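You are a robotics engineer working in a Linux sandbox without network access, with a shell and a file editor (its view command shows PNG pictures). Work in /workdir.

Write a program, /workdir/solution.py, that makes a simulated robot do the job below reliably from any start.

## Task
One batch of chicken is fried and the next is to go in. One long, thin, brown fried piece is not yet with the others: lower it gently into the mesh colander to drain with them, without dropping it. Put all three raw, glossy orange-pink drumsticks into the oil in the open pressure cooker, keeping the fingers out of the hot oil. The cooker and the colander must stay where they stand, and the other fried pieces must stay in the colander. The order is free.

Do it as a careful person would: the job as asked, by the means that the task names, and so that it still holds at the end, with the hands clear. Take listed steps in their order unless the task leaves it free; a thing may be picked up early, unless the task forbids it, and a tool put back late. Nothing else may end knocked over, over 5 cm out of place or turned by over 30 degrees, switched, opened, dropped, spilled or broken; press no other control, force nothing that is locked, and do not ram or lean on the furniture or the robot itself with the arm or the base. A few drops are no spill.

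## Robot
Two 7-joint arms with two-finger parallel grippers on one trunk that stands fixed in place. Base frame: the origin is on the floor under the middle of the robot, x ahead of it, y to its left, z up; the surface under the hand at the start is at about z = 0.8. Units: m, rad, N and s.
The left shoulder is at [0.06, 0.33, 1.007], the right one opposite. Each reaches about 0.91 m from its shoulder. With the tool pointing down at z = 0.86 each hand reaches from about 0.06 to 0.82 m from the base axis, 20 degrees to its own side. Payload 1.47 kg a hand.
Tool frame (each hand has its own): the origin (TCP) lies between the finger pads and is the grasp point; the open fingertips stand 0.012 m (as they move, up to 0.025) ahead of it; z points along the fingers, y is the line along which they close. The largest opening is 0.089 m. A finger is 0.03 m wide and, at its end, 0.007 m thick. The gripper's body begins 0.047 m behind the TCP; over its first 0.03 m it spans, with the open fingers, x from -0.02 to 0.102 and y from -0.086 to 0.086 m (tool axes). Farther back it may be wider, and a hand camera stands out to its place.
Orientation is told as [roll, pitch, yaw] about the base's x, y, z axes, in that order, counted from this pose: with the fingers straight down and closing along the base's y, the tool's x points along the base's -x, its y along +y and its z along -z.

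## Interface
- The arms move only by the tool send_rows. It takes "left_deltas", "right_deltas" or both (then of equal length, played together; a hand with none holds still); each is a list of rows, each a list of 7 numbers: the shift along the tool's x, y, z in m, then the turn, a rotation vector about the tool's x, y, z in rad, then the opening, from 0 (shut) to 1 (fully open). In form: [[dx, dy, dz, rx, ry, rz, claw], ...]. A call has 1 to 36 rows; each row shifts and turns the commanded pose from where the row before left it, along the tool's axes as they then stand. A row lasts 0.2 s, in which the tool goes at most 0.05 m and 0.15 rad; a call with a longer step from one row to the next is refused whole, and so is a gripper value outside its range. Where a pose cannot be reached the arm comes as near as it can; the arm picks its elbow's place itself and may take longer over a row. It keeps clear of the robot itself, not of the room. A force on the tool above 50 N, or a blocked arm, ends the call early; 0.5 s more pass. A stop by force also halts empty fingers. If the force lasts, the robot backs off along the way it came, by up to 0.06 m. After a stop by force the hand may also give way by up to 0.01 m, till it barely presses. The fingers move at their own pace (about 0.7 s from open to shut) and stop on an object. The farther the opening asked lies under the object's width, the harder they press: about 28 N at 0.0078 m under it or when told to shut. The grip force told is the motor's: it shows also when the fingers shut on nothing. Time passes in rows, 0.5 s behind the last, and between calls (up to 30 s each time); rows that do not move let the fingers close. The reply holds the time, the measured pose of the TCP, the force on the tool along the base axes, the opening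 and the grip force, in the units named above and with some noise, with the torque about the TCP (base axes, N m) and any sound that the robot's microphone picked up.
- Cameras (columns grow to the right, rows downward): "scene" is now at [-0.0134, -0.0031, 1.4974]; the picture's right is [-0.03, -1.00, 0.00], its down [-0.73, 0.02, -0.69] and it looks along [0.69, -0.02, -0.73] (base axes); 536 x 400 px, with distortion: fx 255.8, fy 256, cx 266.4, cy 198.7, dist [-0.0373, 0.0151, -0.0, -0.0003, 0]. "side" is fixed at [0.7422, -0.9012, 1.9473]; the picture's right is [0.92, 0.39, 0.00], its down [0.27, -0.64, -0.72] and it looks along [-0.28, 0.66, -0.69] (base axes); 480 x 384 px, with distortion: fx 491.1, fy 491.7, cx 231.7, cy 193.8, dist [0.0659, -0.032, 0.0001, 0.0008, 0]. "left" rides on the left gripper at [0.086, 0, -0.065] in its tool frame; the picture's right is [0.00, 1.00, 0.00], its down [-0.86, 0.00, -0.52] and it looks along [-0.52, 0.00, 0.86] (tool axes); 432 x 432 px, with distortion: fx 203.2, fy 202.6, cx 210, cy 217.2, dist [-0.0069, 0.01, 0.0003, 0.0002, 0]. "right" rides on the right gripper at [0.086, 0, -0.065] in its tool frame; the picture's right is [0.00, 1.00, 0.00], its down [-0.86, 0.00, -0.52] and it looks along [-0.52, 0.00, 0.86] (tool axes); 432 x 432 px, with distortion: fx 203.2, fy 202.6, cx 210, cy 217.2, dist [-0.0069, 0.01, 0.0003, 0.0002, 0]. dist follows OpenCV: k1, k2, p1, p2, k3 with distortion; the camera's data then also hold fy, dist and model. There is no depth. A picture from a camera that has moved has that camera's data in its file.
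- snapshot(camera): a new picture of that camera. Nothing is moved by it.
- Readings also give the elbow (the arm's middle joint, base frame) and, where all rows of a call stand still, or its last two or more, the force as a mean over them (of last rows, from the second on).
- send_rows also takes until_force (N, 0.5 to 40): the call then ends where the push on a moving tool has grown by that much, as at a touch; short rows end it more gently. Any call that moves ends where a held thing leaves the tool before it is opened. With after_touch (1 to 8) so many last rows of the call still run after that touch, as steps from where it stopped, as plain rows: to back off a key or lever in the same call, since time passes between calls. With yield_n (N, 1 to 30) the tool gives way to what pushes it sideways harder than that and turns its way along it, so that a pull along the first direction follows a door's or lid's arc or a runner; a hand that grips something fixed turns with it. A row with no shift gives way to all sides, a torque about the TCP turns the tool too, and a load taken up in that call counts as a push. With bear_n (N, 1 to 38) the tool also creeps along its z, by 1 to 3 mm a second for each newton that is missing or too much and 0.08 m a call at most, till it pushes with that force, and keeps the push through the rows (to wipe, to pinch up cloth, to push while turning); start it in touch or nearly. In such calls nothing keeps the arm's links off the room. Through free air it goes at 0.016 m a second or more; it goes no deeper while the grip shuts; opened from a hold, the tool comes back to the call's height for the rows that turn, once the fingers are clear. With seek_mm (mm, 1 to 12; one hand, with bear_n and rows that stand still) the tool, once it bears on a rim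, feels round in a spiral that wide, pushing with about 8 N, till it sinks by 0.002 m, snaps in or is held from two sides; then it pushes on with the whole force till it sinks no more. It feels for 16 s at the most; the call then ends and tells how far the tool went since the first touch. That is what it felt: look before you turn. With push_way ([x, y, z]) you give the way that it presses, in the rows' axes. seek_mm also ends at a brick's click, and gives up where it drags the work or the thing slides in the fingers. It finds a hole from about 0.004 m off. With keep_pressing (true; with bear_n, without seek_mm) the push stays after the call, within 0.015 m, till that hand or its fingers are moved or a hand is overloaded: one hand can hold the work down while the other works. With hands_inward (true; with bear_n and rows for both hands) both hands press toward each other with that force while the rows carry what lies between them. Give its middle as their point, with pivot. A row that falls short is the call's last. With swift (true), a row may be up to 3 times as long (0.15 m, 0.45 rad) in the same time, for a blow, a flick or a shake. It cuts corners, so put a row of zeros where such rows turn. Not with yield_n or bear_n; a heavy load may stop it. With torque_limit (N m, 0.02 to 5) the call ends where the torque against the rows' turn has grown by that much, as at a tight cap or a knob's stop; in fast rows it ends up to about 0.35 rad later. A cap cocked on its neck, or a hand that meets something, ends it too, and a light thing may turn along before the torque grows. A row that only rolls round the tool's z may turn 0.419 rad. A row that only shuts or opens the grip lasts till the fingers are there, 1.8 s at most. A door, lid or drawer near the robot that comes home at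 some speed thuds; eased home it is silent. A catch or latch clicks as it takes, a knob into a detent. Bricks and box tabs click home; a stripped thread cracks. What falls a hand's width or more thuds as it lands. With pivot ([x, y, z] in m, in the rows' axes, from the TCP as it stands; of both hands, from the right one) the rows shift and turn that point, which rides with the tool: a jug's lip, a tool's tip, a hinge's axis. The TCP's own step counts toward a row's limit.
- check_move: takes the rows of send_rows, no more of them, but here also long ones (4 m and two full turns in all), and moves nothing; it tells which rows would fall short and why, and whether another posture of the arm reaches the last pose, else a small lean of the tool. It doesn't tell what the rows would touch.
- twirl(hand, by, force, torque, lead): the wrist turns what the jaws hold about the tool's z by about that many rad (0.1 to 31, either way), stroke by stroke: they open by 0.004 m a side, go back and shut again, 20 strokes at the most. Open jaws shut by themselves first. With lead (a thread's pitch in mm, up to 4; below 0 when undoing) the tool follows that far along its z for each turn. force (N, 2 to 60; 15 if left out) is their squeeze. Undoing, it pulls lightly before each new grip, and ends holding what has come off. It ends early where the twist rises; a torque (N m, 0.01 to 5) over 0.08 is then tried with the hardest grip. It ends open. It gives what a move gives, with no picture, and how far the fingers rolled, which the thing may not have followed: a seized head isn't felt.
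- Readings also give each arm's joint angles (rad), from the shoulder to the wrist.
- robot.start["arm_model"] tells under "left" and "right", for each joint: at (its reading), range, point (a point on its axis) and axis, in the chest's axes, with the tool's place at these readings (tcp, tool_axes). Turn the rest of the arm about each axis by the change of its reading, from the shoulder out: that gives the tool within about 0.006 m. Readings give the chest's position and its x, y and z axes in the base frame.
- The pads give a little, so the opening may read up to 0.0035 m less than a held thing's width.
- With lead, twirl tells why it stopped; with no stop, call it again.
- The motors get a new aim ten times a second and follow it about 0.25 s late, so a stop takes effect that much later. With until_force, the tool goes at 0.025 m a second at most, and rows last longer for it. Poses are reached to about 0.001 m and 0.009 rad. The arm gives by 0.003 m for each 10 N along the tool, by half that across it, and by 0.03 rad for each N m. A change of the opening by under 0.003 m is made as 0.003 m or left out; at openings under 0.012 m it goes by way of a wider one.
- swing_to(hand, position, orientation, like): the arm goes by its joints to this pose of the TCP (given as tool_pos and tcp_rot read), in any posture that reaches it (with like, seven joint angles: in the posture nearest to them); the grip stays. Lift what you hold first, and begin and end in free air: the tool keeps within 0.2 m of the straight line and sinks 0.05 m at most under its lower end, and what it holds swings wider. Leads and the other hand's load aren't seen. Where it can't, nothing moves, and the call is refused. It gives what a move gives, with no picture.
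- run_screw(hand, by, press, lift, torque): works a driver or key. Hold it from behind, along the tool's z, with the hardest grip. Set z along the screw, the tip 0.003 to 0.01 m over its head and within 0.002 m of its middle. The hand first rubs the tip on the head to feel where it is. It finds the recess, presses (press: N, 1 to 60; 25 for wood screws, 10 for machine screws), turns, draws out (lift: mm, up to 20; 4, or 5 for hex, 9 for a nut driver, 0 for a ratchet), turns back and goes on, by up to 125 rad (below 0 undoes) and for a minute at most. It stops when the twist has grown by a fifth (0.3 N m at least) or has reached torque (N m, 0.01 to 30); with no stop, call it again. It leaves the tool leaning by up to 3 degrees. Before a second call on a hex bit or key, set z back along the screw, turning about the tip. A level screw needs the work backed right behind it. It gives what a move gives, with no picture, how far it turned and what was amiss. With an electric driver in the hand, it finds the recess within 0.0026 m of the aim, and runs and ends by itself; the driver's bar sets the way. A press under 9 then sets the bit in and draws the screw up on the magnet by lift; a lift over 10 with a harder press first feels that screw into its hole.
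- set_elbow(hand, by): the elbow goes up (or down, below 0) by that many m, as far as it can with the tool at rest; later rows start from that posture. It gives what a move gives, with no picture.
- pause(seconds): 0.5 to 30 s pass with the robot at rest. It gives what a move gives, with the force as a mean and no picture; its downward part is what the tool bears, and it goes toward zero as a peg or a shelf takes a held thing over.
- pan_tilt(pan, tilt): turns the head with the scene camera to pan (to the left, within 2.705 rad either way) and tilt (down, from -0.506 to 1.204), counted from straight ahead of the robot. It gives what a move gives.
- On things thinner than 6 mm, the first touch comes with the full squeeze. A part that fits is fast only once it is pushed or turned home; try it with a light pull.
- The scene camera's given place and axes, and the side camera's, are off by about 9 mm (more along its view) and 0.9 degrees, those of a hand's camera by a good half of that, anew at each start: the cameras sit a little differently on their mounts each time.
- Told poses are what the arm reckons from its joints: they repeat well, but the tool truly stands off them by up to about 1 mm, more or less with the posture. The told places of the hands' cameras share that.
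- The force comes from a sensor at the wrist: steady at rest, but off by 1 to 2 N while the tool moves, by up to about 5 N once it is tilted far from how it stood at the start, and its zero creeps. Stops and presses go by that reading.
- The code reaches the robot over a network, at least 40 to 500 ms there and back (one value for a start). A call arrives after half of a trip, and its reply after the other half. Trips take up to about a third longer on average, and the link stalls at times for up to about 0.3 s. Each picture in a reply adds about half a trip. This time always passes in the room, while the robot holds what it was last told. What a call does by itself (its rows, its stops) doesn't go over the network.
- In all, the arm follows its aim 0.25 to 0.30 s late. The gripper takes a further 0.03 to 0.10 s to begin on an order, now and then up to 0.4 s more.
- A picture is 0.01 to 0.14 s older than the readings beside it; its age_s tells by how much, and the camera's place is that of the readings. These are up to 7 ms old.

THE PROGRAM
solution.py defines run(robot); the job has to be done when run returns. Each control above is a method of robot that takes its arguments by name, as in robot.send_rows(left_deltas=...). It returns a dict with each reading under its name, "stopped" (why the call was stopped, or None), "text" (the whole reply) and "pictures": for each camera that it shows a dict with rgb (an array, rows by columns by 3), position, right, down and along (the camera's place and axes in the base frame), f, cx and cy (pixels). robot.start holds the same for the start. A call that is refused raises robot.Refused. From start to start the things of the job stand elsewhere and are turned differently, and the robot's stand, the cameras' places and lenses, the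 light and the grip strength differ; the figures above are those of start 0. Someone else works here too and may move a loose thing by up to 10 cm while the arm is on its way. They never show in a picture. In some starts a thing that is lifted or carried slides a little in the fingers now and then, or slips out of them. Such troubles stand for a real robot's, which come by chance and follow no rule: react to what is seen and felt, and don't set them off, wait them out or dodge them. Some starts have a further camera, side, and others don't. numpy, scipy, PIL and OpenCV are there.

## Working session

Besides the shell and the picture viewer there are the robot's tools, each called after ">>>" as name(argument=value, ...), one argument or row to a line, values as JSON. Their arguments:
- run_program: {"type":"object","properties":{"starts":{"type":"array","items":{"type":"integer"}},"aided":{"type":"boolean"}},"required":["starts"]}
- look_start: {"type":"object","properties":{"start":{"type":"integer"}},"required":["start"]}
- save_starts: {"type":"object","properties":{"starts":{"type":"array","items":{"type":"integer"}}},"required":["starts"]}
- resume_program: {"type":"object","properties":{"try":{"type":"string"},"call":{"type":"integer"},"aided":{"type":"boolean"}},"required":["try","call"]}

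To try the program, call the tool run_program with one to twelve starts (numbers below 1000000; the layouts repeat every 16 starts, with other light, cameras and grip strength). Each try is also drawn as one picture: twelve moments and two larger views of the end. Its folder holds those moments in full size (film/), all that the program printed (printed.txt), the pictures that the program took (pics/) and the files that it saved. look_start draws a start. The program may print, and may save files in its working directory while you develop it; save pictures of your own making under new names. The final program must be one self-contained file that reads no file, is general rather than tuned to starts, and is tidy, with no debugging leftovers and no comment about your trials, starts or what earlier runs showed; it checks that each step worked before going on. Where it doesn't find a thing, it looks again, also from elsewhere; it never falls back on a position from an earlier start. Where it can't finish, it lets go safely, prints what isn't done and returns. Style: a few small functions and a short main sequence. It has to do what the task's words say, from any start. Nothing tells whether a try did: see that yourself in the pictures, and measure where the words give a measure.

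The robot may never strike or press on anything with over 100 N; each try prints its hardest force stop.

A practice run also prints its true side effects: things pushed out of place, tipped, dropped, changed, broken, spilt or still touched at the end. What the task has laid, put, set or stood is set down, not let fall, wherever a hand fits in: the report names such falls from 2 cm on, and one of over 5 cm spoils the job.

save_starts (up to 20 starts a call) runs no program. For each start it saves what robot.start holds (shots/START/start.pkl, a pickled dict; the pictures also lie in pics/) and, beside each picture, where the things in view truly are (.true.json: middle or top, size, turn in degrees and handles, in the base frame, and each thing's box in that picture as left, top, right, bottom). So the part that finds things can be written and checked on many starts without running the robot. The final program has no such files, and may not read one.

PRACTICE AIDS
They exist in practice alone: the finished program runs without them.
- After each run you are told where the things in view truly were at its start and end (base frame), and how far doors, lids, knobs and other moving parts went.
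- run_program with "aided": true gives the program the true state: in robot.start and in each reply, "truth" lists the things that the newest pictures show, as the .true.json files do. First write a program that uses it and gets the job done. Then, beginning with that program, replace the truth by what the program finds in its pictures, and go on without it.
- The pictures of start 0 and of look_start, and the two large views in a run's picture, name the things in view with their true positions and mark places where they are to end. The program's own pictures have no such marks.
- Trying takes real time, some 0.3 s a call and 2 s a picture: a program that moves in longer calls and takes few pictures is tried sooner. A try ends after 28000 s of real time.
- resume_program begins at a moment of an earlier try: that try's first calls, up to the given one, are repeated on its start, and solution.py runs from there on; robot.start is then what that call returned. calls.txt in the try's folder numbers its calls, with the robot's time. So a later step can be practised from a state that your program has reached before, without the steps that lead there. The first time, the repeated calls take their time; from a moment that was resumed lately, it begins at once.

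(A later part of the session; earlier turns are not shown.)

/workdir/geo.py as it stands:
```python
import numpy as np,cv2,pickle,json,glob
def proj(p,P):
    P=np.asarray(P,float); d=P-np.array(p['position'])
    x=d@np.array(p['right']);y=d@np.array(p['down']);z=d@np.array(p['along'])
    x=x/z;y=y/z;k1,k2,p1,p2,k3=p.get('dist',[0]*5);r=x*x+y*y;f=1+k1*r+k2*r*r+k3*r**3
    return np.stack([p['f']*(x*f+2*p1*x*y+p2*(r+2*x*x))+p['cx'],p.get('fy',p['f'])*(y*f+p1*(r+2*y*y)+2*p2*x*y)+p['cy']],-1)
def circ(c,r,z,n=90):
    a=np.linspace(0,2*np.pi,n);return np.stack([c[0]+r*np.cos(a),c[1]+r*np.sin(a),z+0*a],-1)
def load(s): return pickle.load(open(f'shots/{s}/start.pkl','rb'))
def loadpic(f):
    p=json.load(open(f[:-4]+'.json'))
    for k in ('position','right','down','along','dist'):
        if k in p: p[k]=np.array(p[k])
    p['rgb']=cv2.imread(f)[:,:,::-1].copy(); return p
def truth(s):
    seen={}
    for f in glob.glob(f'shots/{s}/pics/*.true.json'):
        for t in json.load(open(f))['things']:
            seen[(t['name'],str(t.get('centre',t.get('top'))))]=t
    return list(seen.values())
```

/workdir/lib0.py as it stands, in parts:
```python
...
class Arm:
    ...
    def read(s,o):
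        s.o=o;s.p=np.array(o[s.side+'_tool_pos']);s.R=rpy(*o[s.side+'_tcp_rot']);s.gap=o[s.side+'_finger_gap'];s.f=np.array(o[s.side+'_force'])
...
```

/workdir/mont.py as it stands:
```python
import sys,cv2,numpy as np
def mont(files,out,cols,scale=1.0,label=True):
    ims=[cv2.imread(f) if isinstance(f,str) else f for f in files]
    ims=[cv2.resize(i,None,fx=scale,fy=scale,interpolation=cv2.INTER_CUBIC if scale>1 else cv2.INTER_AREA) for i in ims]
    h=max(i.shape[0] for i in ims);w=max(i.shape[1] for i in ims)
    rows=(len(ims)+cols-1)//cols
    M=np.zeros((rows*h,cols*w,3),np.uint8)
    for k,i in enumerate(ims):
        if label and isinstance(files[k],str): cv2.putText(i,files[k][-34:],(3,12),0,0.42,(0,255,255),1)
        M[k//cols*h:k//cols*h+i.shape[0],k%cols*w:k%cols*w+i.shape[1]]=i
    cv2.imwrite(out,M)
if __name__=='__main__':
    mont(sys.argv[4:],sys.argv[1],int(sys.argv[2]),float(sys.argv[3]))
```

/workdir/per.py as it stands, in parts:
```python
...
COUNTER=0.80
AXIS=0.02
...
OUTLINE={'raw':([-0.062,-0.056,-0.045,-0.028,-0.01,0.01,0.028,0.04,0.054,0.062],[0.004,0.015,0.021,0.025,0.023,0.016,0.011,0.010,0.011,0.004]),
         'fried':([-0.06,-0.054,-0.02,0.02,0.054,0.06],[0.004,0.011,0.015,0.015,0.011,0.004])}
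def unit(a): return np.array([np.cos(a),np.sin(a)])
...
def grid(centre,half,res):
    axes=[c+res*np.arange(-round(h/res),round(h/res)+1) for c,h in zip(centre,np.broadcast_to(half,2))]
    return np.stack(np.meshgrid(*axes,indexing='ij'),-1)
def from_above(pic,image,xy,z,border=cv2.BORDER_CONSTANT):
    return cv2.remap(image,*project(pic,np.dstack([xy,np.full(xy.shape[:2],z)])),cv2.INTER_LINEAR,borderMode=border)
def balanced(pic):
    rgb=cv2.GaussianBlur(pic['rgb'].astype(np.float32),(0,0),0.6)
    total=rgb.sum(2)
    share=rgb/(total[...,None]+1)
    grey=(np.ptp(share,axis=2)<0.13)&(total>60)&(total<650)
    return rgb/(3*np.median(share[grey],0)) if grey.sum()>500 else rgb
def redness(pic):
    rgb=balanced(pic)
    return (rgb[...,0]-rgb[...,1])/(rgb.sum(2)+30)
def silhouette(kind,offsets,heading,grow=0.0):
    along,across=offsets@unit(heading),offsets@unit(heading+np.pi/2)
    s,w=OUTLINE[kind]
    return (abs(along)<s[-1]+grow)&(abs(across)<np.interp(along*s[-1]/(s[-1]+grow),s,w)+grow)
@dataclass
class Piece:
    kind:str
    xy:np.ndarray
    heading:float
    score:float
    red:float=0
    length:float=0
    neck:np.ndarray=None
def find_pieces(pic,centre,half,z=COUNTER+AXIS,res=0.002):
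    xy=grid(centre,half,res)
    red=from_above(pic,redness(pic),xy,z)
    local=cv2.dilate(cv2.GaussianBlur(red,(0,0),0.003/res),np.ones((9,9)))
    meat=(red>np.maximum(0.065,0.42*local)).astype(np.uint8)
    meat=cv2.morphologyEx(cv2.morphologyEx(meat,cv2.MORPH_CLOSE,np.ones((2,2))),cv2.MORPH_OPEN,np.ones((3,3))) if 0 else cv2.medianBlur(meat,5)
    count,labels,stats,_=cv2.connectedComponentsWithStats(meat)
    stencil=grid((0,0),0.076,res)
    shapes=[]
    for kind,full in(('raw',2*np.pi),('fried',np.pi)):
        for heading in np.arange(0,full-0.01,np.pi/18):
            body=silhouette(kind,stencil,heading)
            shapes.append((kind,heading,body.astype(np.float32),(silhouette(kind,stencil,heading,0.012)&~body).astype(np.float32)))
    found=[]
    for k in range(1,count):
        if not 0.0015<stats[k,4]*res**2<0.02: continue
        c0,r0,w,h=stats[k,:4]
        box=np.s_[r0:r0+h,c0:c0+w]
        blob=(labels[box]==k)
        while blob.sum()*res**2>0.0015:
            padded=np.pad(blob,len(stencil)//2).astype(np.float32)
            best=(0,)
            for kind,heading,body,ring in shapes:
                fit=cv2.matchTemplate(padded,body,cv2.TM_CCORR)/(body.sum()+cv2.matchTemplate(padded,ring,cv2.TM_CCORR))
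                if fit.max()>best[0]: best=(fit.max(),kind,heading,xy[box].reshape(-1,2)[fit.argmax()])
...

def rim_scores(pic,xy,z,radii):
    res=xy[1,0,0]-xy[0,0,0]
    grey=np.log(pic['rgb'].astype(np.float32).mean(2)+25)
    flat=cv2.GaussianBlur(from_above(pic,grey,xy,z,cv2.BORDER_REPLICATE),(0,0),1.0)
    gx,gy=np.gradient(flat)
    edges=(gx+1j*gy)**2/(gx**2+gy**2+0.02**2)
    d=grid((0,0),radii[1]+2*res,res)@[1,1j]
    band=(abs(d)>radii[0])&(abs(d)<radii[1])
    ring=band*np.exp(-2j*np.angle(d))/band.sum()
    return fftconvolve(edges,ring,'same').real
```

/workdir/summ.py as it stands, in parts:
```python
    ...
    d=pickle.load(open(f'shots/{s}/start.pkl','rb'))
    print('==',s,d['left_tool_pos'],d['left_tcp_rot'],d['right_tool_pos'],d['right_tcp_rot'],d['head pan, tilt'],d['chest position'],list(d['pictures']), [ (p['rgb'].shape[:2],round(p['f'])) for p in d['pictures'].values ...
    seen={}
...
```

```bash
cd /workdir; python3 - <<'E'
s=open('per.py').read()
a=s.index('def redness');b=s.index('def rim_scores')
new='''def redness(pic):
    r,g,b=balanced(pic).transpose(2,0,1)
    total=r+g+b+30
    return np.where((g-b)/total<0.21,(r-g)/total,0).astype(np.float32)
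def silhouette(offsets,heading,grow=0.0):
    along,across=offsets@unit(heading),offsets@unit(heading+np.pi/2)
    s,w=OUTLINE['raw']
    return (abs(along)<s[-1]+grow)&(abs(across)<np.interp(along*s[-1]/(s[-1]+grow),s,w)+grow)
@dataclass
class Piece:
    kind:str
    xy:np.ndarray
    heading:float
    red:float=0
    length:float=0
    thick:float=0
    thin:float=0
    neck:np.ndarray=None
def split(blob,xy,res):
    """Cuts a blob of touching pieces apart, by fitting a drumstick's outline again and again."""
    stencil=grid((0,0),0.08,res)
    parts=[]
    while blob.sum()*res**2>0.0055 and len(parts)<3:
        padded=np.pad(blob,len(stencil)//2).astype(np.float32)
        fits=[]
        for heading in np.arange(36)*np.pi/18:
            body=silhouette(stencil,heading)
            ring=silhouette(stencil,heading,0.016)&~silhouette(stencil,heading,0.004)
            fit=cv2.matchTemplate(padded,(body/body.sum()-0.8*ring/ring.sum()).astype(np.float32),cv2.TM_CCORR)
            fits.append((fit.max(),heading,fit.argmax()))
        _,heading,at=max(fits)
        offsets=xy-xy.reshape(-1,2)[at]
        parts.append(blob&silhouette(offsets,heading,0.003))
        blob=cv2.morphologyEx((blob&~parts[-1]).astype(np.uint8),cv2.MORPH_OPEN,np.ones((5,5)))>0
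    return parts+[blob]
def find_pieces(pic,centre,half,z=COUNTER+AXIS,res=0.002):
    xy=grid(centre,half,res)
    red=from_above(pic,redness(pic),xy,z)
    near=cv2.dilate(cv2.GaussianBlur(red,(0,0),1.5),np.ones((9,9)))
    meat=cv2.medianBlur((red>np.maximum(0.07,0.45*near)).astype(np.uint8),5)
    unseen=cv2.dilate(1-from_above(pic,np.ones(pic['rgb'].shape[:2],np.uint8),xy,z),np.ones((5,5)),borderValue=1)>0
    count,labels,stats,_=cv2.connectedComponentsWithStats(meat)
    found=[]
    for k in range(1,count):
        left,top,width,height,area=stats[k]
        box=np.s_[top:top+height,left:left+width]
        blob=labels[box]==k
        if 0.0018<area*res**2<0.016 and not unseen[box][blob].any():
            for part in split(blob,xy[box],res) if area*res**2>0.0062 else [blob]:
                if part.sum()*res**2>0.0018:
                    found.append(measure(xy[box][part],float(np.median(red[box][part])),res))
    return found
def measure(points,red,res):
    u=np.linalg.eigh(np.cov(points.T))[1][:,1]
    for _ in range(3):
        along=points@u
        ends=[points[along<along.min()+0.045],points[along>along.max()-0.045]]
        thin,thick=sorted(ends,key=len)
        u=thin.mean(0)-thick.mean(0)
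        u/=np.linalg.norm(u)
    along=(points-thin.mean(0))@u
    low,high=np.percentile(along,[0.3,99.7])
    widths=[len(end)*res**2/0.045 for end in (thick,thin)]
    kind='raw' if widths[0]>1.4*widths[1] else 'fried'
    return Piece(kind,thin.mean(0)+u*(low+high)/2,np.arctan2(u[1],u[0]),red,high-low,*widths,thin.mean(0)+u*(high-0.022))

'''
open('per.py','w').write(s[:a]+new+s[b:])
E
cat > t2.py <<'E'
from geo import *
from per import *
import time
rows=[];T0=time.time();n=0;msgs=[]
def check(tag,p,T):
    global n;n+=1
    F=[f for f in find_pieces(p,(0.36,0.08),(0.24,0.62)) if (0.215 if 'scene' in tag else 0.19)<f.xy[0]<0.5]
    T=[t for t in T if t['name'].startswith(('marin','long'))]
    for f in F:
        d=[np.linalg.norm(f.xy-t['centre'][:2]) for t in T];i=int(np.argmin(d));t=T[i]
        desc=f'{f.kind} {f.xy.round(2)} red {f.red:.2f} L {f.length:.3f} w {f.thick:.3f} {f.thin:.3f}'
        if d[i]>0.045: msgs.append(f'{tag} FALSE {desc}');continue
        k='raw' if t['name'][0]=='m' else 'fried'
        da=(np.degrees(f.heading)-t['yaw']+180)%360-180
        if k=='fried': da=(np.degrees(f.heading)+90)%180-90
        if k!=f.kind or (k=='raw' and abs(da)>15): msgs.append(f'{tag} WRONG {k} {da:.0f} {desc}')
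        else: rows.append(('scene' in tag,k=='raw',d[i],da,f.red,f.length,f.thick,f.thin,f.thick/f.thin))
for s in range(36):
    d=load(s)
    for c in('scene','left','right'): check(f'{s} {c}',d['pictures'][c],truth(s))
for s in (100,101,106,107,108,110,111):
    for f in sorted(glob.glob(f'runs/005_start{s}/pics/*.png'))[4:]: check(f'{s} {f[-13:-4].replace("_"," ")}',loadpic(f),truth(s%16))
print(len(msgs));print('\n'.join(msgs[:14]))
r=np.array(rows);np.set_printoptions(precision=3,suppress=True)
for sc in(1,0):
    for raw in(1,0):
        q=r[(r[:,0]==sc)&(r[:,1]==raw)][:,2:];print('scene',sc,'raw',raw,len(q));print(np.percentile(q,[0,5,50,100],axis=0))
print((time.time()-T0)/n)
E
python3 t2.py
cat > t3.py <<'E'
from geo import *
from per import *
def best(p,z,radii,c,half):
    xy=grid(c,half,0.002);s=rim_scores(p,xy,z,radii);i=np.unravel_index(s.argmax(),s.shape);t=s.copy();t[np.linalg.norm(xy-xy[i],axis=2)<0.04]=0
    return xy[i],s.max(),t.max()
for s in (100,101,106,107,108,110,111):
    yc=[t for t in truth(s%16) if t['name']=='colander'][0]['top'][1]
    for f in ('*_scene','*_left'):
        p=loadpic(sorted(glob.glob(f'runs/005_start{s}/pics/{f}.png'))[-1])
        a=best(p,1.055,(0.105,0.117),(0.6,0.1),(0.35,0.6));b=best(p,0.993,(0.115,0.125),(0.6,0.1),(0.35,0.6))
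        print(s,f,'pot',((a[0]-[0.672,yc+0.242])*1000).round(),'%.2f %.2f'%a[1:],'col',((b[0]-[0.609,yc])*1000).round(),'%.2f %.2f'%b[1:])
E
python3 t3.py
```

```text
13
15 left FALSE fried [ 0.34 -0.27] red 0.09 L 0.060 w 0.045 0.039
21 scene WRONG raw -174 raw [0.41 0.42] red 0.21 L 0.126 w 0.039 0.025
21 scene FALSE fried [0.42 0.46] red 0.20 L 0.084 w 0.034 0.028
27 left WRONG fried 79 raw [0.36 0.  ] red 0.17 L 0.131 w 0.049 0.034
27 right WRONG fried 56 raw [0.31 0.01] red 0.10 L 0.160 w 0.020 0.012
30 scene WRONG raw -172 raw [0.43 0.3 ] red 0.24 L 0.126 w 0.037 0.025
30 scene WRONG raw 21 fried [0.43 0.34] red 0.21 L 0.079 w 0.029 0.028
33 left WRONG fried 86 raw [ 0.34 -0.26] red 0.12 L 0.124 w 0.055 0.035
34 left FALSE fried [ 0.33 -0.25] red 0.08 L 0.062 w 0.042 0.037
100 /010 left WRONG raw 7 fried [0.28 0.29] red 0.18 L 0.104 w 0.043 0.031
100 /010 left FALSE fried [0.5  0.01] red 0.09 L 0.140 w 0.012 0.012
101 /010 left WRONG raw -4 fried [0.25 0.37] red 0.21 L 0.109 w 0.038 0.030
106 /010 left WRONG raw 158 fried [ 0.41 -0.03] red 0.18 L 0.078 w 0.028 0.025
scene 1 raw 1 123
[[ 0.001 -9.024  0.156  0.115  0.04   0.024  1.456]
 [ 0.005 -6.635  0.164  0.121  0.042  0.025  1.495]
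 [ 0.013 -2.367  0.199  0.128  0.046  0.028  1.606]
 [ 0.035  3.153  0.24   0.145  0.054  0.034  1.783]]
scene 1 raw 0 43
[[ 0.003 64.562  0.129  0.111  0.029  0.027  1.   ]
 [ 0.004 65.39   0.133  0.112  0.029  0.027  1.003]
 [ 0.013 66.67   0.141  0.115  0.032  0.029  1.066]
 [ 0.036 68.552  0.182  0.12   0.037  0.036  1.149]]
scene 0 raw 1 243
[[  0.001 -10.59    0.152   0.105   0.034   0.017   1.431]
 [  0.002  -6.503   0.165   0.119   0.04    0.024   1.507]
 [  0.007  -2.175   0.203   0.125   0.044   0.027   1.629]
 [  0.02    5.6     0.25    0.149   0.052   0.033   2.011]]
scene 0 raw 0 73
[[ 0.002 66.158  0.122  0.107  0.022  0.019  1.   ]
 [ 0.002 66.582  0.127  0.11   0.025  0.022  1.01 ]
 [ 0.006 67.461  0.137  0.115  0.029  0.026  1.074]
 [ 0.017 74.754  0.17   0.122  0.037  0.033  1.386]]
0.07409650129038137
100 *_scene pot [-122. -238.] 0.75 0.55 col [27.  2.] 0.61 0.39
100 *_left pot [-0. -4.] 0.71 0.38 col [-1. -4.] 0.76 0.46
101 *_scene pot [-126. -220.] 0.69 0.51 col [15. 26.] 0.62 0.35
101 *_left pot [-0. -4.] 0.76 0.30 col [-1.  6.] 0.54 0.45
106 *_scene pot [-120. -240.] 0.76 0.51 col [11.  2.] 0.59 0.36
106 *_left pot [2. 2.] 0.67 0.36 col [1. 0.] 0.74 0.46
107 *_scene pot [-20. -12.] 0.68 0.53 col [ -9. -10.] 0.75 0.49
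107 *_left pot [ 8. -6.] 0.53 0.39 col [  3. -20.] 0.70 0.47
108 *_scene pot [-132. -234.] 0.70 0.57 col [15.  4.] 0.64 0.38
108 *_left pot [-6. -4.] 0.65 0.35 col [ -3. -10.] 0.71 0.48
110 *_scene pot [-134. -242.] 0.63 0.59 col [11. -4.] 0.68 0.37
110 *_left pot [-10.  10.] 0.48 0.34 col [-1. -2.] 0.73 0.50
111 *_scene pot [-112. -248.] 0.70 0.41 col [19. -6.] 0.59 0.44
111 *_left pot [-2.  6.] 0.61 0.37 col [ 3. -6.] 0.72 0.55
```

```bash
cd /workdir; cat > t4.py <<'E'
from geo import *
from per import *
from mont import mont
ims=[]
for s,c in[(27,'left'),(27,'right'),(33,'left'),(15,'left')]:
    p=load(s)['pictures'][c];t=[t for t in truth(s) if t['name'][0:4]=='long'][0]
    xy=grid(t['centre'][:2],0.11,0.001)
    a=from_above(p,p['rgb'],xy,0.82)[:,:,::-1];r=from_above(p,redness(p),xy,0.82)
    ims.append(np.vstack([a,cv2.applyColorMap(np.clip(r/0.25*255,0,255).astype(np.uint8),cv2.COLORMAP_TURBO)]))
A=np.hstack(ims);ims=[]
for s in(107,110):
    yc=[t for t in truth(s%16) if t['name']=='colander'][0]['top'][1]
    p=loadpic(sorted(glob.glob(f'runs/005_start{s}/pics/*_left.png'))[-1])
    for c,z,rs in(((0.672,yc+0.242),1.055,(0.108,0.114)),((0.609,yc),0.996,(0.122,))):
        xy=grid(c,0.1547,0.0007);a=from_above(p,p['rgb'],xy,z)[:442,:442,::-1].copy()
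        for r in rs: cv2.circle(a,(221,221),int(r/0.0007),(0,0,255),1)
        ims.append(a)
B=np.hstack(ims);cv2.imwrite('v/a.png',np.vstack([np.pad(A,((0,0),(0,B.shape[1]-A.shape[1]),(0,0))),B]))
E
python3 t4.py
```

```text
(no output)
```

View /workdir/v/a.png

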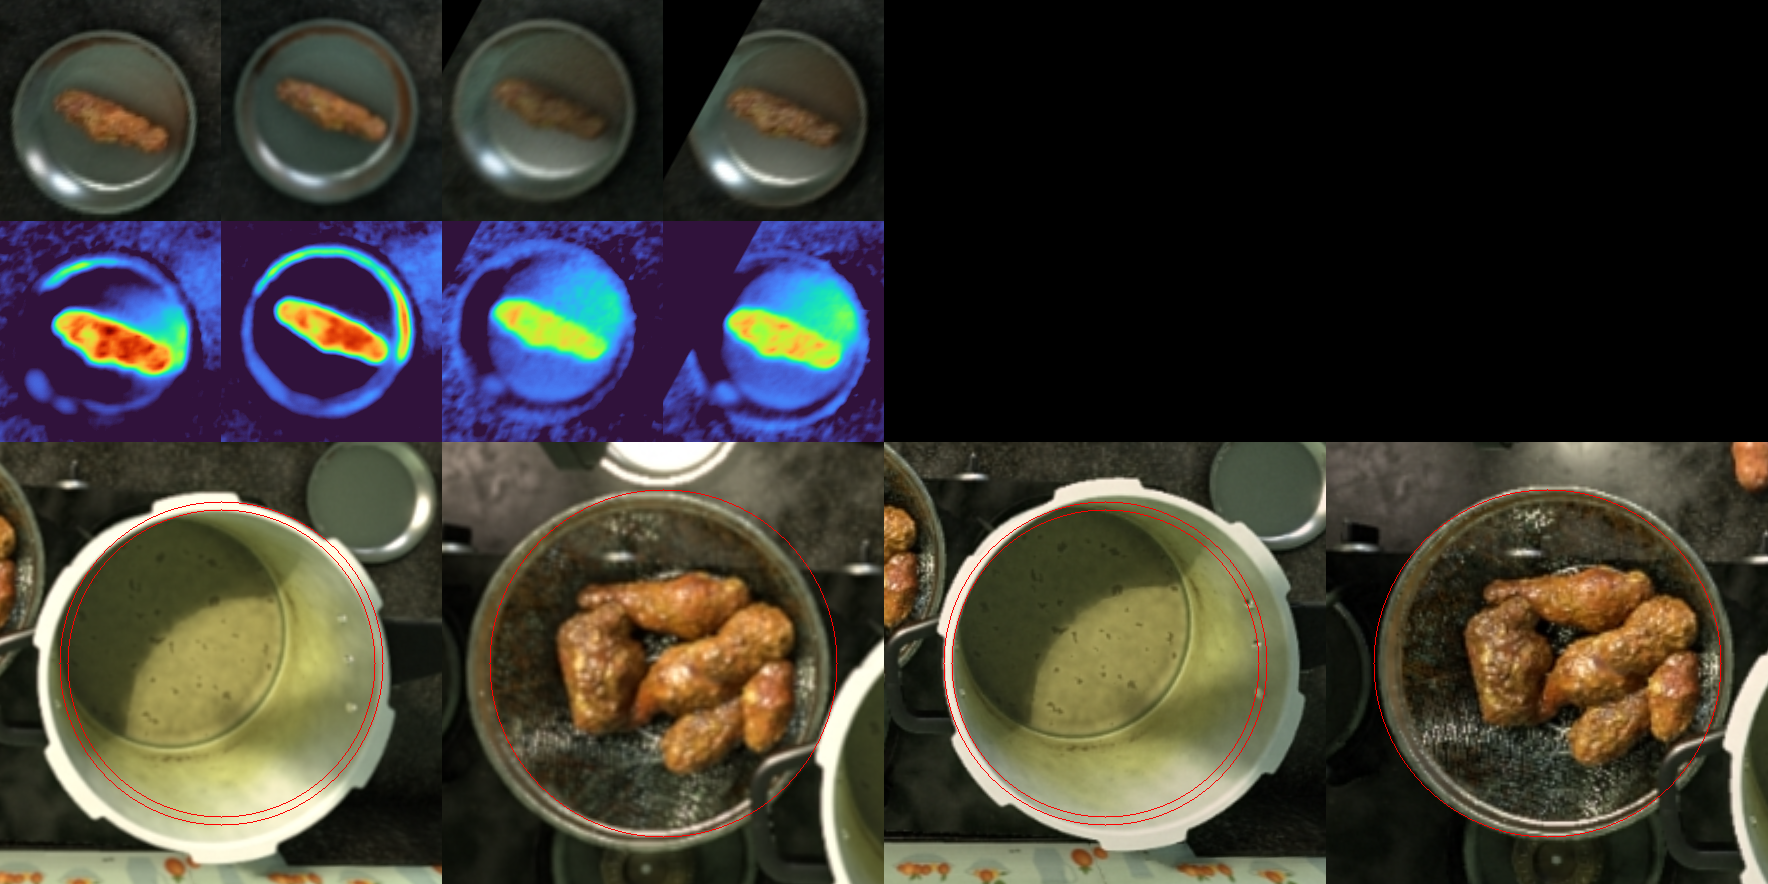

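```bash
cd /workdir; cat > t5.py <<'E'
from geo import *
ims=[]
for n,ax in(('027',0),('031',0),('019',1)):
    p=loadpic(f'runs/002_start3/pics/{n}_right.png')
    a,z=np.meshgrid(np.arange(-0.11,0.11,0.0004),np.arange(0.24,-0.04,-0.0004))
    P=np.stack([0.35+a,0.1+0*a,1.1+z],-1);uv=proj(p,P).astype(np.float32)
    im=cv2.remap(p['rgb'][:,:,::-1].copy(),uv[...,0],uv[...,1],cv2.INTER_CUBIC)
    im=(255*(im/255.)**0.6).astype(np.uint8)
    for k in range(-10,11,2):
        x=int((k/100+0.11)/0.0004);cv2.line(im,(x,0),(x,699),(0,200,255) if k else (0,0,255),1);cv2.putText(im,str(k),(x+2,690),0,0.4,(0,0,255))
    for k in range(-2,24,2):
        y=int((0.24-k/100)/0.0004);cv2.line(im,(0,y),(549,y),(0,200,255) if k else (0,0,255),1);cv2.putText(im,str(k),(2,y-2),0,0.4,(0,0,255))
    ims.append(im)
cv2.imwrite('v/a.png',np.hstack(ims))
E
python3 t5.py
```

```text
(no output)
```

View /workdir/v/a.png

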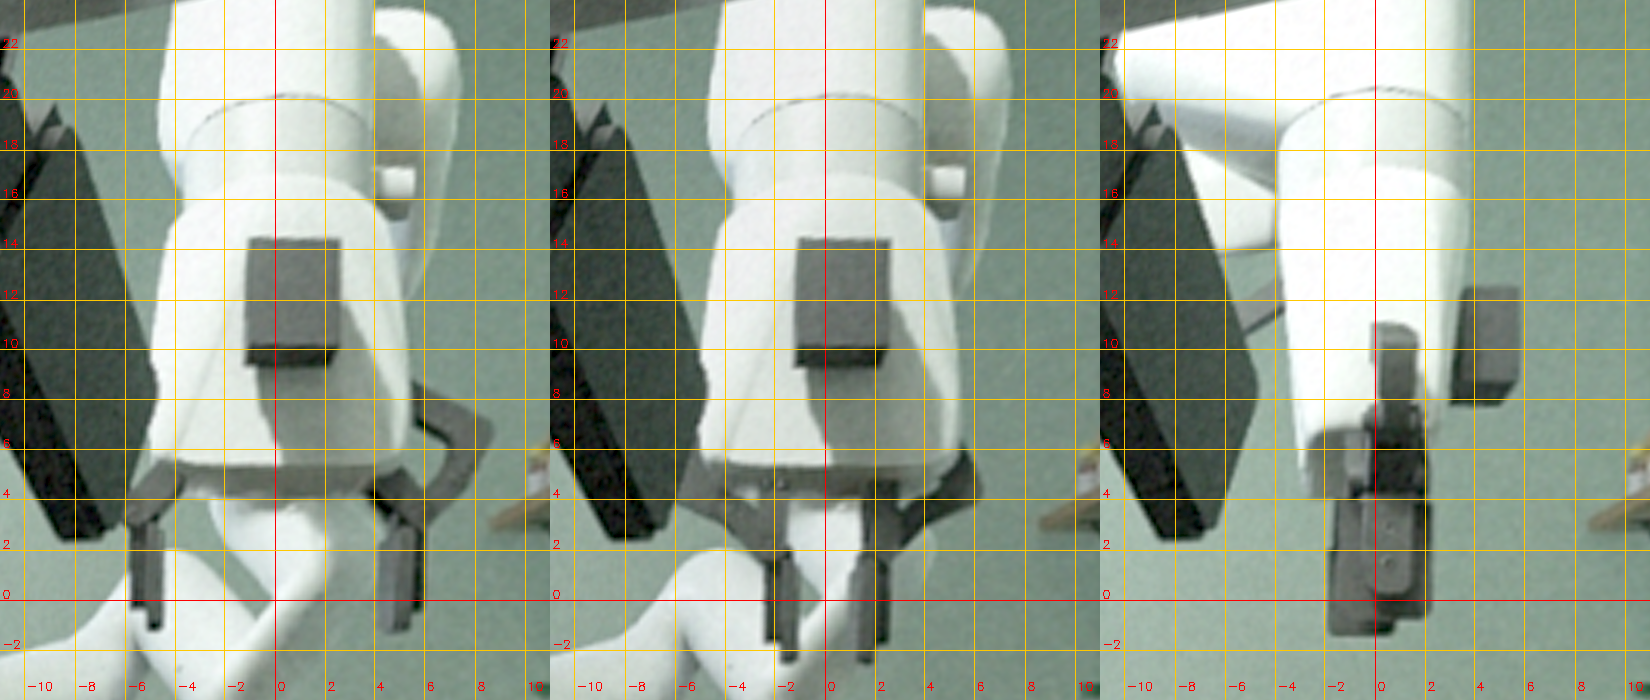

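```bash
cd /workdir; ls; cat lib0.py; cat per.py; cat geo.py
```

```text
geo.py
lib0.py
mont.py
per.py
pics
runs
shots
solution.py
start0
summ.py
t1.py
t2.py
t3.py
t4.py
t5.py
v
import numpy as np, cv2, pickle
from scipy.spatial.transform import Rotation as Rot
R0=np.diag([-1.,1,-1])
def rpy(r,p,y): return Rot.from_euler('xyz',[r,p,y]).as_matrix()@R0
class Arm:
    def __init__(s,robot,side):
        s.r=robot;s.side=side;s.read(robot.start);s.claw=min(1,s.gap/0.0888)
    def read(s,o):
        s.o=o;s.p=np.array(o[s.side+'_tool_pos']);s.R=rpy(*o[s.side+'_tcp_rot']);s.gap=o[s.side+'_finger_gap'];s.f=np.array(o[s.side+'_force'])
    def rows(s,way,step=0.04,turn=0.14):
        p,R=s.p,s.R;rows=[]
        for q,Q in way:
            q=np.array(q,float);rv=Rot.from_matrix(R.T@Q).as_rotvec()
            n=max(1,int(np.ceil(max(np.linalg.norm(q-p)/step,np.linalg.norm(rv)/turn))))
            for i in range(n):
                Ri=R@Rot.from_rotvec(rv*i/n).as_matrix()
                rows.append([*map(float,Ri.T@(q-p)/n),*map(float,rv/n),float(s.claw)])
            p,R=q,Q
        return rows
    def go(s,*way,step=0.04,turn=0.14,**kw):
        rows=s.rows(way,step,turn)
        for i in range(0,len(rows),36):
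            s.read(s.r.send_rows(**{s.side+'_deltas':rows[i:i+36]},**kw))
            if s.o['stopped']: print('STOP',s.o['stopped']);break
        print(s.side,'t',s.o['time_s'],'at',s.p,s.o[s.side+'_tcp_rot'],'err',round(np.linalg.norm(s.p-way[-1][0]),4),'f',s.f,'gap',s.gap,s.o[s.side+'_joint angles'])
        return s.o
    def grip(s,c):
        s.claw=c;s.read(s.r.send_rows(**{s.side+'_deltas':[[0,0,0,0,0,0,float(c)]]}));print('gap',s.gap,s.o[s.side+'_gripper_force']);return s.o
import numpy as np, cv2
from dataclasses import dataclass
from scipy.signal import fftconvolve
COUNTER=0.80
AXIS=0.02
# half widths along a piece, from its thick end to its thin end
OUTLINE={'raw':([-0.062,-0.056,-0.045,-0.028,-0.01,0.01,0.028,0.04,0.054,0.062],[0.004,0.015,0.021,0.025,0.023,0.016,0.011,0.010,0.011,0.004]),
         'fried':([-0.06,-0.054,-0.02,0.02,0.054,0.06],[0.004,0.011,0.015,0.015,0.011,0.004])}
def unit(a): return np.array([np.cos(a),np.sin(a)])
def project(pic,points):
    d=points-pic['position']
    depth=np.maximum(d@pic['along'],1e-3)
    x,y=d@pic['right']/depth,d@pic['down']/depth
    k1,k2,p1,p2,k3=pic.get('dist',np.zeros(5))
    r=np.minimum(x*x+y*y,3.0)
    gain=1+k1*r+k2*r**2+k3*r**3
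    u=pic['f']*(x*gain+2*p1*x*y+p2*(r+2*x*x))+pic['cx']
    v=pic.get('fy',pic['f'])*(y*gain+p1*(r+2*y*y)+2*p2*x*y)+pic['cy']
    return u.astype(np.float32),v.astype(np.float32)
def grid(centre,half,res):
    axes=[c+res*np.arange(-round(h/res),round(h/res)+1) for c,h in zip(centre,np.broadcast_to(half,2))]
    return np.stack(np.meshgrid(*axes,indexing='ij'),-1)
def from_above(pic,image,xy,z,border=cv2.BORDER_CONSTANT):
    return cv2.remap(image,*project(pic,np.dstack([xy,np.full(xy.shape[:2],z)])),cv2.INTER_LINEAR,borderMode=border)
def balanced(pic):
    rgb=cv2.GaussianBlur(pic['rgb'].astype(np.float32),(0,0),0.6)
    total=rgb.sum(2)
    share=rgb/(total[...,None]+1)
    grey=(np.ptp(share,axis=2)<0.13)&(total>60)&(total<650)
    return rgb/(3*np.median(share[grey],0)) if grey.sum()>500 else rgb
def redness(pic):
    r,g,b=balanced(pic).transpose(2,0,1)
    total=r+g+b+30
    return np.where((g-b)/total<0.21,(r-g)/total,0).astype(np.float32)
def silhouette(offsets,heading,grow=0.0):
    along,across=offsets@unit(heading),offsets@unit(heading+np.pi/2)
    s,w=OUTLINE['raw']
    return (abs(along)<s[-1]+grow)&(abs(across)<np.interp(along*s[-1]/(s[-1]+grow),s,w)+grow)
@dataclass
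class Piece:
    kind:str
    xy:np.ndarray
    heading:float
    red:float=0
    length:float=0
    thick:float=0
    thin:float=0
    neck:np.ndarray=None
def split(blob,xy,res):
    """Cuts a blob of touching pieces apart, by fitting a drumstick's outline again and again."""
    stencil=grid((0,0),0.08,res)
    parts=[]
    while blob.sum()*res**2>0.0055 and len(parts)<3:
        padded=np.pad(blob,len(stencil)//2).astype(np.float32)
        fits=[]
        for heading in np.arange(36)*np.pi/18:
            body=silhouette(stencil,heading)
            ring=silhouette(stencil,heading,0.016)&~silhouette(stencil,heading,0.004)
            fit=cv2.matchTemplate(padded,(body/body.sum()-0.8*ring/ring.sum()).astype(np.float32),cv2.TM_CCORR)
            fits.append((fit.max(),heading,fit.argmax()))
        _,heading,at=max(fits)
        offsets=xy-xy.reshape(-1,2)[at]
        parts.append(blob&silhouette(offsets,heading,0.003))
        blob=cv2.morphologyEx((blob&~parts[-1]).astype(np.uint8),cv2.MORPH_OPEN,np.ones((5,5)))>0
    return parts+[blob]
def find_pieces(pic,centre,half,z=COUNTER+AXIS,res=0.002):
    xy=grid(centre,half,res)
    red=from_above(pic,redness(pic),xy,z)
    near=cv2.dilate(cv2.GaussianBlur(red,(0,0),1.5),np.ones((9,9)))
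    meat=cv2.medianBlur((red>np.maximum(0.07,0.45*near)).astype(np.uint8),5)
    unseen=cv2.dilate(1-from_above(pic,np.ones(pic['rgb'].shape[:2],np.uint8),xy,z),np.ones((5,5)),borderValue=1)>0
    count,labels,stats,_=cv2.connectedComponentsWithStats(meat)
    found=[]
    for k in range(1,count):
        left,top,width,height,area=stats[k]
        box=np.s_[top:top+height,left:left+width]
        blob=labels[box]==k
        if 0.0018<area*res**2<0.016 and not unseen[box][blob].any():
            for part in split(blob,xy[box],res) if area*res**2>0.0062 else [blob]:
                if part.sum()*res**2>0.0018:
                    found.append(measure(xy[box][part],float(np.median(red[box][part])),res))
    return found
def measure(points,red,res):
    u=np.linalg.eigh(np.cov(points.T))[1][:,1]
    for _ in range(3):
        along=points@u
        ends=[points[along<along.min()+0.045],points[along>along.max()-0.045]]
        thin,thick=sorted(ends,key=len)
        u=thin.mean(0)-thick.mean(0)
        u/=np.linalg.norm(u)
    along=(points-thin.mean(0))@u
    low,high=np.percentile(along,[0.3,99.7])
    widths=[len(end)*res**2/0.045 for end in (thick,thin)]
    kind='raw' if widths[0]>1.4*widths[1] else 'fried'
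    return Piece(kind,thin.mean(0)+u*(low+high)/2,np.arctan2(u[1],u[0]),red,high-low,*widths,thin.mean(0)+u*(high-0.022))

def rim_scores(pic,xy,z,radii):
    res=xy[1,0,0]-xy[0,0,0]
    grey=np.log(pic['rgb'].astype(np.float32).mean(2)+25)
    flat=cv2.GaussianBlur(from_above(pic,grey,xy,z,cv2.BORDER_REPLICATE),(0,0),1.0)
    gx,gy=np.gradient(flat)
    edges=(gx+1j*gy)**2/(gx**2+gy**2+0.02**2)
    d=grid((0,0),radii[1]+2*res,res)@[1,1j]
    band=(abs(d)>radii[0])&(abs(d)<radii[1])
    ring=band*np.exp(-2j*np.angle(d))/band.sum()
    return fftconvolve(edges,ring,'same').real
import numpy as np,cv2,pickle,json,glob
def proj(p,P):
    P=np.asarray(P,float); d=P-np.array(p['position'])
    x=d@np.array(p['right']);y=d@np.array(p['down']);z=d@np.array(p['along'])
    x=x/z;y=y/z;k1,k2,p1,p2,k3=p.get('dist',[0]*5);r=x*x+y*y;f=1+k1*r+k2*r*r+k3*r**3
    return np.stack([p['f']*(x*f+2*p1*x*y+p2*(r+2*x*x))+p['cx'],p.get('fy',p['f'])*(y*f+p1*(r+2*y*y)+2*p2*x*y)+p['cy']],-1)
def circ(c,r,z,n=90):
    a=np.linspace(0,2*np.pi,n);return np.stack([c[0]+r*np.cos(a),c[1]+r*np.sin(a),z+0*a],-1)
def load(s): return pickle.load(open(f'shots/{s}/start.pkl','rb'))
def loadpic(f):
    p=json.load(open(f[:-4]+'.json'))
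    for k in ('position','right','down','along','dist'):
        if k in p: p[k]=np.array(p[k])
    p['rgb']=cv2.imread(f)[:,:,::-1].copy(); return p
def truth(s):
    seen={}
    for f in glob.glob(f'shots/{s}/pics/*.true.json'):
        for t in json.load(open(f))['things']:
            seen[(t['name'],str(t.get('centre',t.get('top'))))]=t
    return list(seen.values())
```

```bash
cd /workdir; cat solution.py; cat t2.py; cat t3.py; cat mont.py; ls runs; ls runs/005_start100 runs/005_start100/pics
```

```text
import numpy as np, cv2, pickle
from scipy.spatial.transform import Rotation as Rot
R0=np.diag([-1.,1,-1])
def rpy(r,p,y): return Rot.from_euler('xyz',[r,p,y]).as_matrix()@R0
class Arm:
    def __init__(s,robot,side):
        s.r=robot;s.side=side;s.read(robot.start);s.claw=min(1,s.gap/0.0888)
    def read(s,o):
        s.o=o;s.p=np.array(o[s.side+'_tool_pos']);s.R=rpy(*o[s.side+'_tcp_rot']);s.gap=o[s.side+'_finger_gap'];s.f=np.array(o[s.side+'_force'])
    def rows(s,way,step=0.04,turn=0.14):
        p,R=s.p,s.R;rows=[]
        for q,Q in way:
            q=np.array(q,float);rv=Rot.from_matrix(R.T@Q).as_rotvec()
            n=max(1,int(np.ceil(max(np.linalg.norm(q-p)/step,np.linalg.norm(rv)/turn))))
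            for i in range(n):
                Ri=R@Rot.from_rotvec(rv*i/n).as_matrix()
                rows.append([*map(float,Ri.T@(q-p)/n),*map(float,rv/n),float(s.claw)])
            p,R=q,Q
        return rows
    def go(s,*way,step=0.04,turn=0.14,**kw):
        rows=s.rows(way,step,turn)
        for i in range(0,len(rows),36):
            s.read(s.r.send_rows(**{s.side+'_deltas':rows[i:i+36]},**kw))
            if s.o['stopped']: print('STOP',s.o['stopped']);break
        print(s.side,'t',s.o['time_s'],'at',s.p,s.o[s.side+'_tcp_rot'],'err',round(np.linalg.norm(s.p-way[-1][0]),4),'f',s.f,'gap',s.gap,s.o[s.side+'_joint angles'])
        return s.o
    def grip(s,c):
        s.claw=c;s.read(s.r.send_rows(**{s.side+'_deltas':[[0,0,0,0,0,0,float(c)]]}));print('gap',s.gap,s.o[s.side+'_gripper_force']);return s.o
def frame(yaw,tilt=0,roll=0):
    return Rot.from_euler('z',yaw).as_matrix()@Rot.from_euler('x',roll).as_matrix()@Rot.from_euler('y',-tilt).as_matrix()@np.diag([1.,-1,-1])
def path(p0,p1,y0,y1,t0=0,t1=0):
    n=int(abs(y1-y0)/1.0)+1
    return [(np.array(p0)+(np.array(p1)-p0)*i/n,frame(y0+(y1-y0)*i/n,t0+(t1-t0)*i/n)) for i in range(1,n+1)]
def run(robot):
    L=Arm(robot,'left');Rr=Arm(robot,'right')
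    T={}
    def snap(c):
        o=robot.snapshot(camera=c)
        for t in o['truth']: T[t['name'],str(t.get('centre',t.get('top')))]=t
    robot.pan_tilt(pan=0.1,tilt=0.87)
    Rr.go(*path(Rr.p,[0.36,-0.33,1.16],np.pi,0))
    L.go(*path(L.p,[0.36,0.42,1.16],-np.pi,0))
    snap('scene');snap('left');snap('right')
    y=[t for t in T.values() if t['name']=='colander'][0]['top'][1]
    L.go(([0.52,y+0.13,1.24],frame(0,0.5)));snap('left')
    L.go(([0.36,0.42,1.16],frame(0)))
    t=[t for t in T.values() if t['name'].startswith('long')][0]
    Rr.go(*path(Rr.p,np.array(t['centre'])+[0,0,0.13],0,1.9));snap('right')
    pickle.dump(list(T.values()),open('truth.pkl','wb'))
from geo import *
from per import *
import time
rows=[];T0=time.time();n=0;msgs=[]
def check(tag,p,T):
    global n;n+=1
    F=[f for f in find_pieces(p,(0.36,0.08),(0.24,0.62)) if (0.215 if 'scene' in tag else 0.19)<f.xy[0]<0.5]
    T=[t for t in T if t['name'].startswith(('marin','long'))]
    for f in F:
        d=[np.linalg.norm(f.xy-t['centre'][:2]) for t in T];i=int(np.argmin(d));t=T[i]
        desc=f'{f.kind} {f.xy.round(2)} red {f.red:.2f} L {f.length:.3f} w {f.thick:.3f} {f.thin:.3f}'
        if d[i]>0.045: msgs.append(f'{tag} FALSE {desc}');continue
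        k='raw' if t['name'][0]=='m' else 'fried'
        da=(np.degrees(f.heading)-t['yaw']+180)%360-180
        if k=='fried': da=(np.degrees(f.heading)+90)%180-90
        if k!=f.kind or (k=='raw' and abs(da)>15): msgs.append(f'{tag} WRONG {k} {da:.0f} {desc}')
        else: rows.append(('scene' in tag,k=='raw',d[i],da,f.red,f.length,f.thick,f.thin,f.thick/f.thin))
for s in range(36):
    d=load(s)
    for c in('scene','left','right'): check(f'{s} {c}',d['pictures'][c],truth(s))
for s in (100,101,106,107,108,110,111):
    for f in sorted(glob.glob(f'runs/005_start{s}/pics/*.png'))[4:]: check(f'{s} {f[-13:-4].replace("_"," ")}',loadpic(f),truth(s%16))
print(len(msgs));print('\n'.join(msgs[:14]))
r=np.array(rows);np.set_printoptions(precision=3,suppress=True)
for sc in(1,0):
    for raw in(1,0):
        q=r[(r[:,0]==sc)&(r[:,1]==raw)][:,2:];print('scene',sc,'raw',raw,len(q));print(np.percentile(q,[0,5,50,100],axis=0))
print((time.time()-T0)/n)
from geo import *
from per import *
def best(p,z,radii,c,half):
    xy=grid(c,half,0.002);s=rim_scores(p,xy,z,radii);i=np.unravel_index(s.argmax(),s.shape);t=s.copy();t[np.linalg.norm(xy-xy[i],axis=2)<0.04]=0
    return xy[i],s.max(),t.max()
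for s in (100,101,106,107,108,110,111):
    yc=[t for t in truth(s%16) if t['name']=='colander'][0]['top'][1]
    for f in ('*_scene','*_left'):
        p=loadpic(sorted(glob.glob(f'runs/005_start{s}/pics/{f}.png'))[-1])
        a=best(p,1.055,(0.105,0.117),(0.6,0.1),(0.35,0.6));b=best(p,0.993,(0.115,0.125),(0.6,0.1),(0.35,0.6))
        print(s,f,'pot',((a[0]-[0.672,yc+0.242])*1000).round(),'%.2f %.2f'%a[1:],'col',((b[0]-[0.609,yc])*1000).round(),'%.2f %.2f'%b[1:])
import sys,cv2,numpy as np
def mont(files,out,cols,scale=1.0,label=True):
    ims=[cv2.imread(f) if isinstance(f,str) else f for f in files]
    ims=[cv2.resize(i,None,fx=scale,fy=scale,interpolation=cv2.INTER_CUBIC if scale>1 else cv2.INTER_AREA) for i in ims]
    h=max(i.shape[0] for i in ims);w=max(i.shape[1] for i in ims)
    rows=(len(ims)+cols-1)//cols
    M=np.zeros((rows*h,cols*w,3),np.uint8)
    for k,i in enumerate(ims):
        if label and isinstance(files[k],str): cv2.putText(i,files[k][-34:],(3,12),0,0.42,(0,255,255),1)
        M[k//cols*h:k//cols*h+i.shape[0],k%cols*w:k%cols*w+i.shape[1]]=i
    cv2.imwrite(out,M)
if __name__=='__main__':
    mont(sys.argv[4:],sys.argv[1],int(sys.argv[2]),float(sys.argv[3]))
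002_start3
003_start3
005_start100
005_start101
005_start106
005_start107
005_start108
005_start109
005_start110
005_start111
runs/005_start100:
calls.txt
film
film.png
pics
printed.txt
solution.py
truth.pkl

runs/005_start100/pics:
000_left.json
000_left.png
000_right.json
000_right.png
000_scene.json
000_scene.png
000_side.json
000_side.png
006_scene.json
006_scene.png
007_left.json
007_left.png
008_right.json
008_right.png
010_left.json
010_left.png
014_right.json
014_right.png
```

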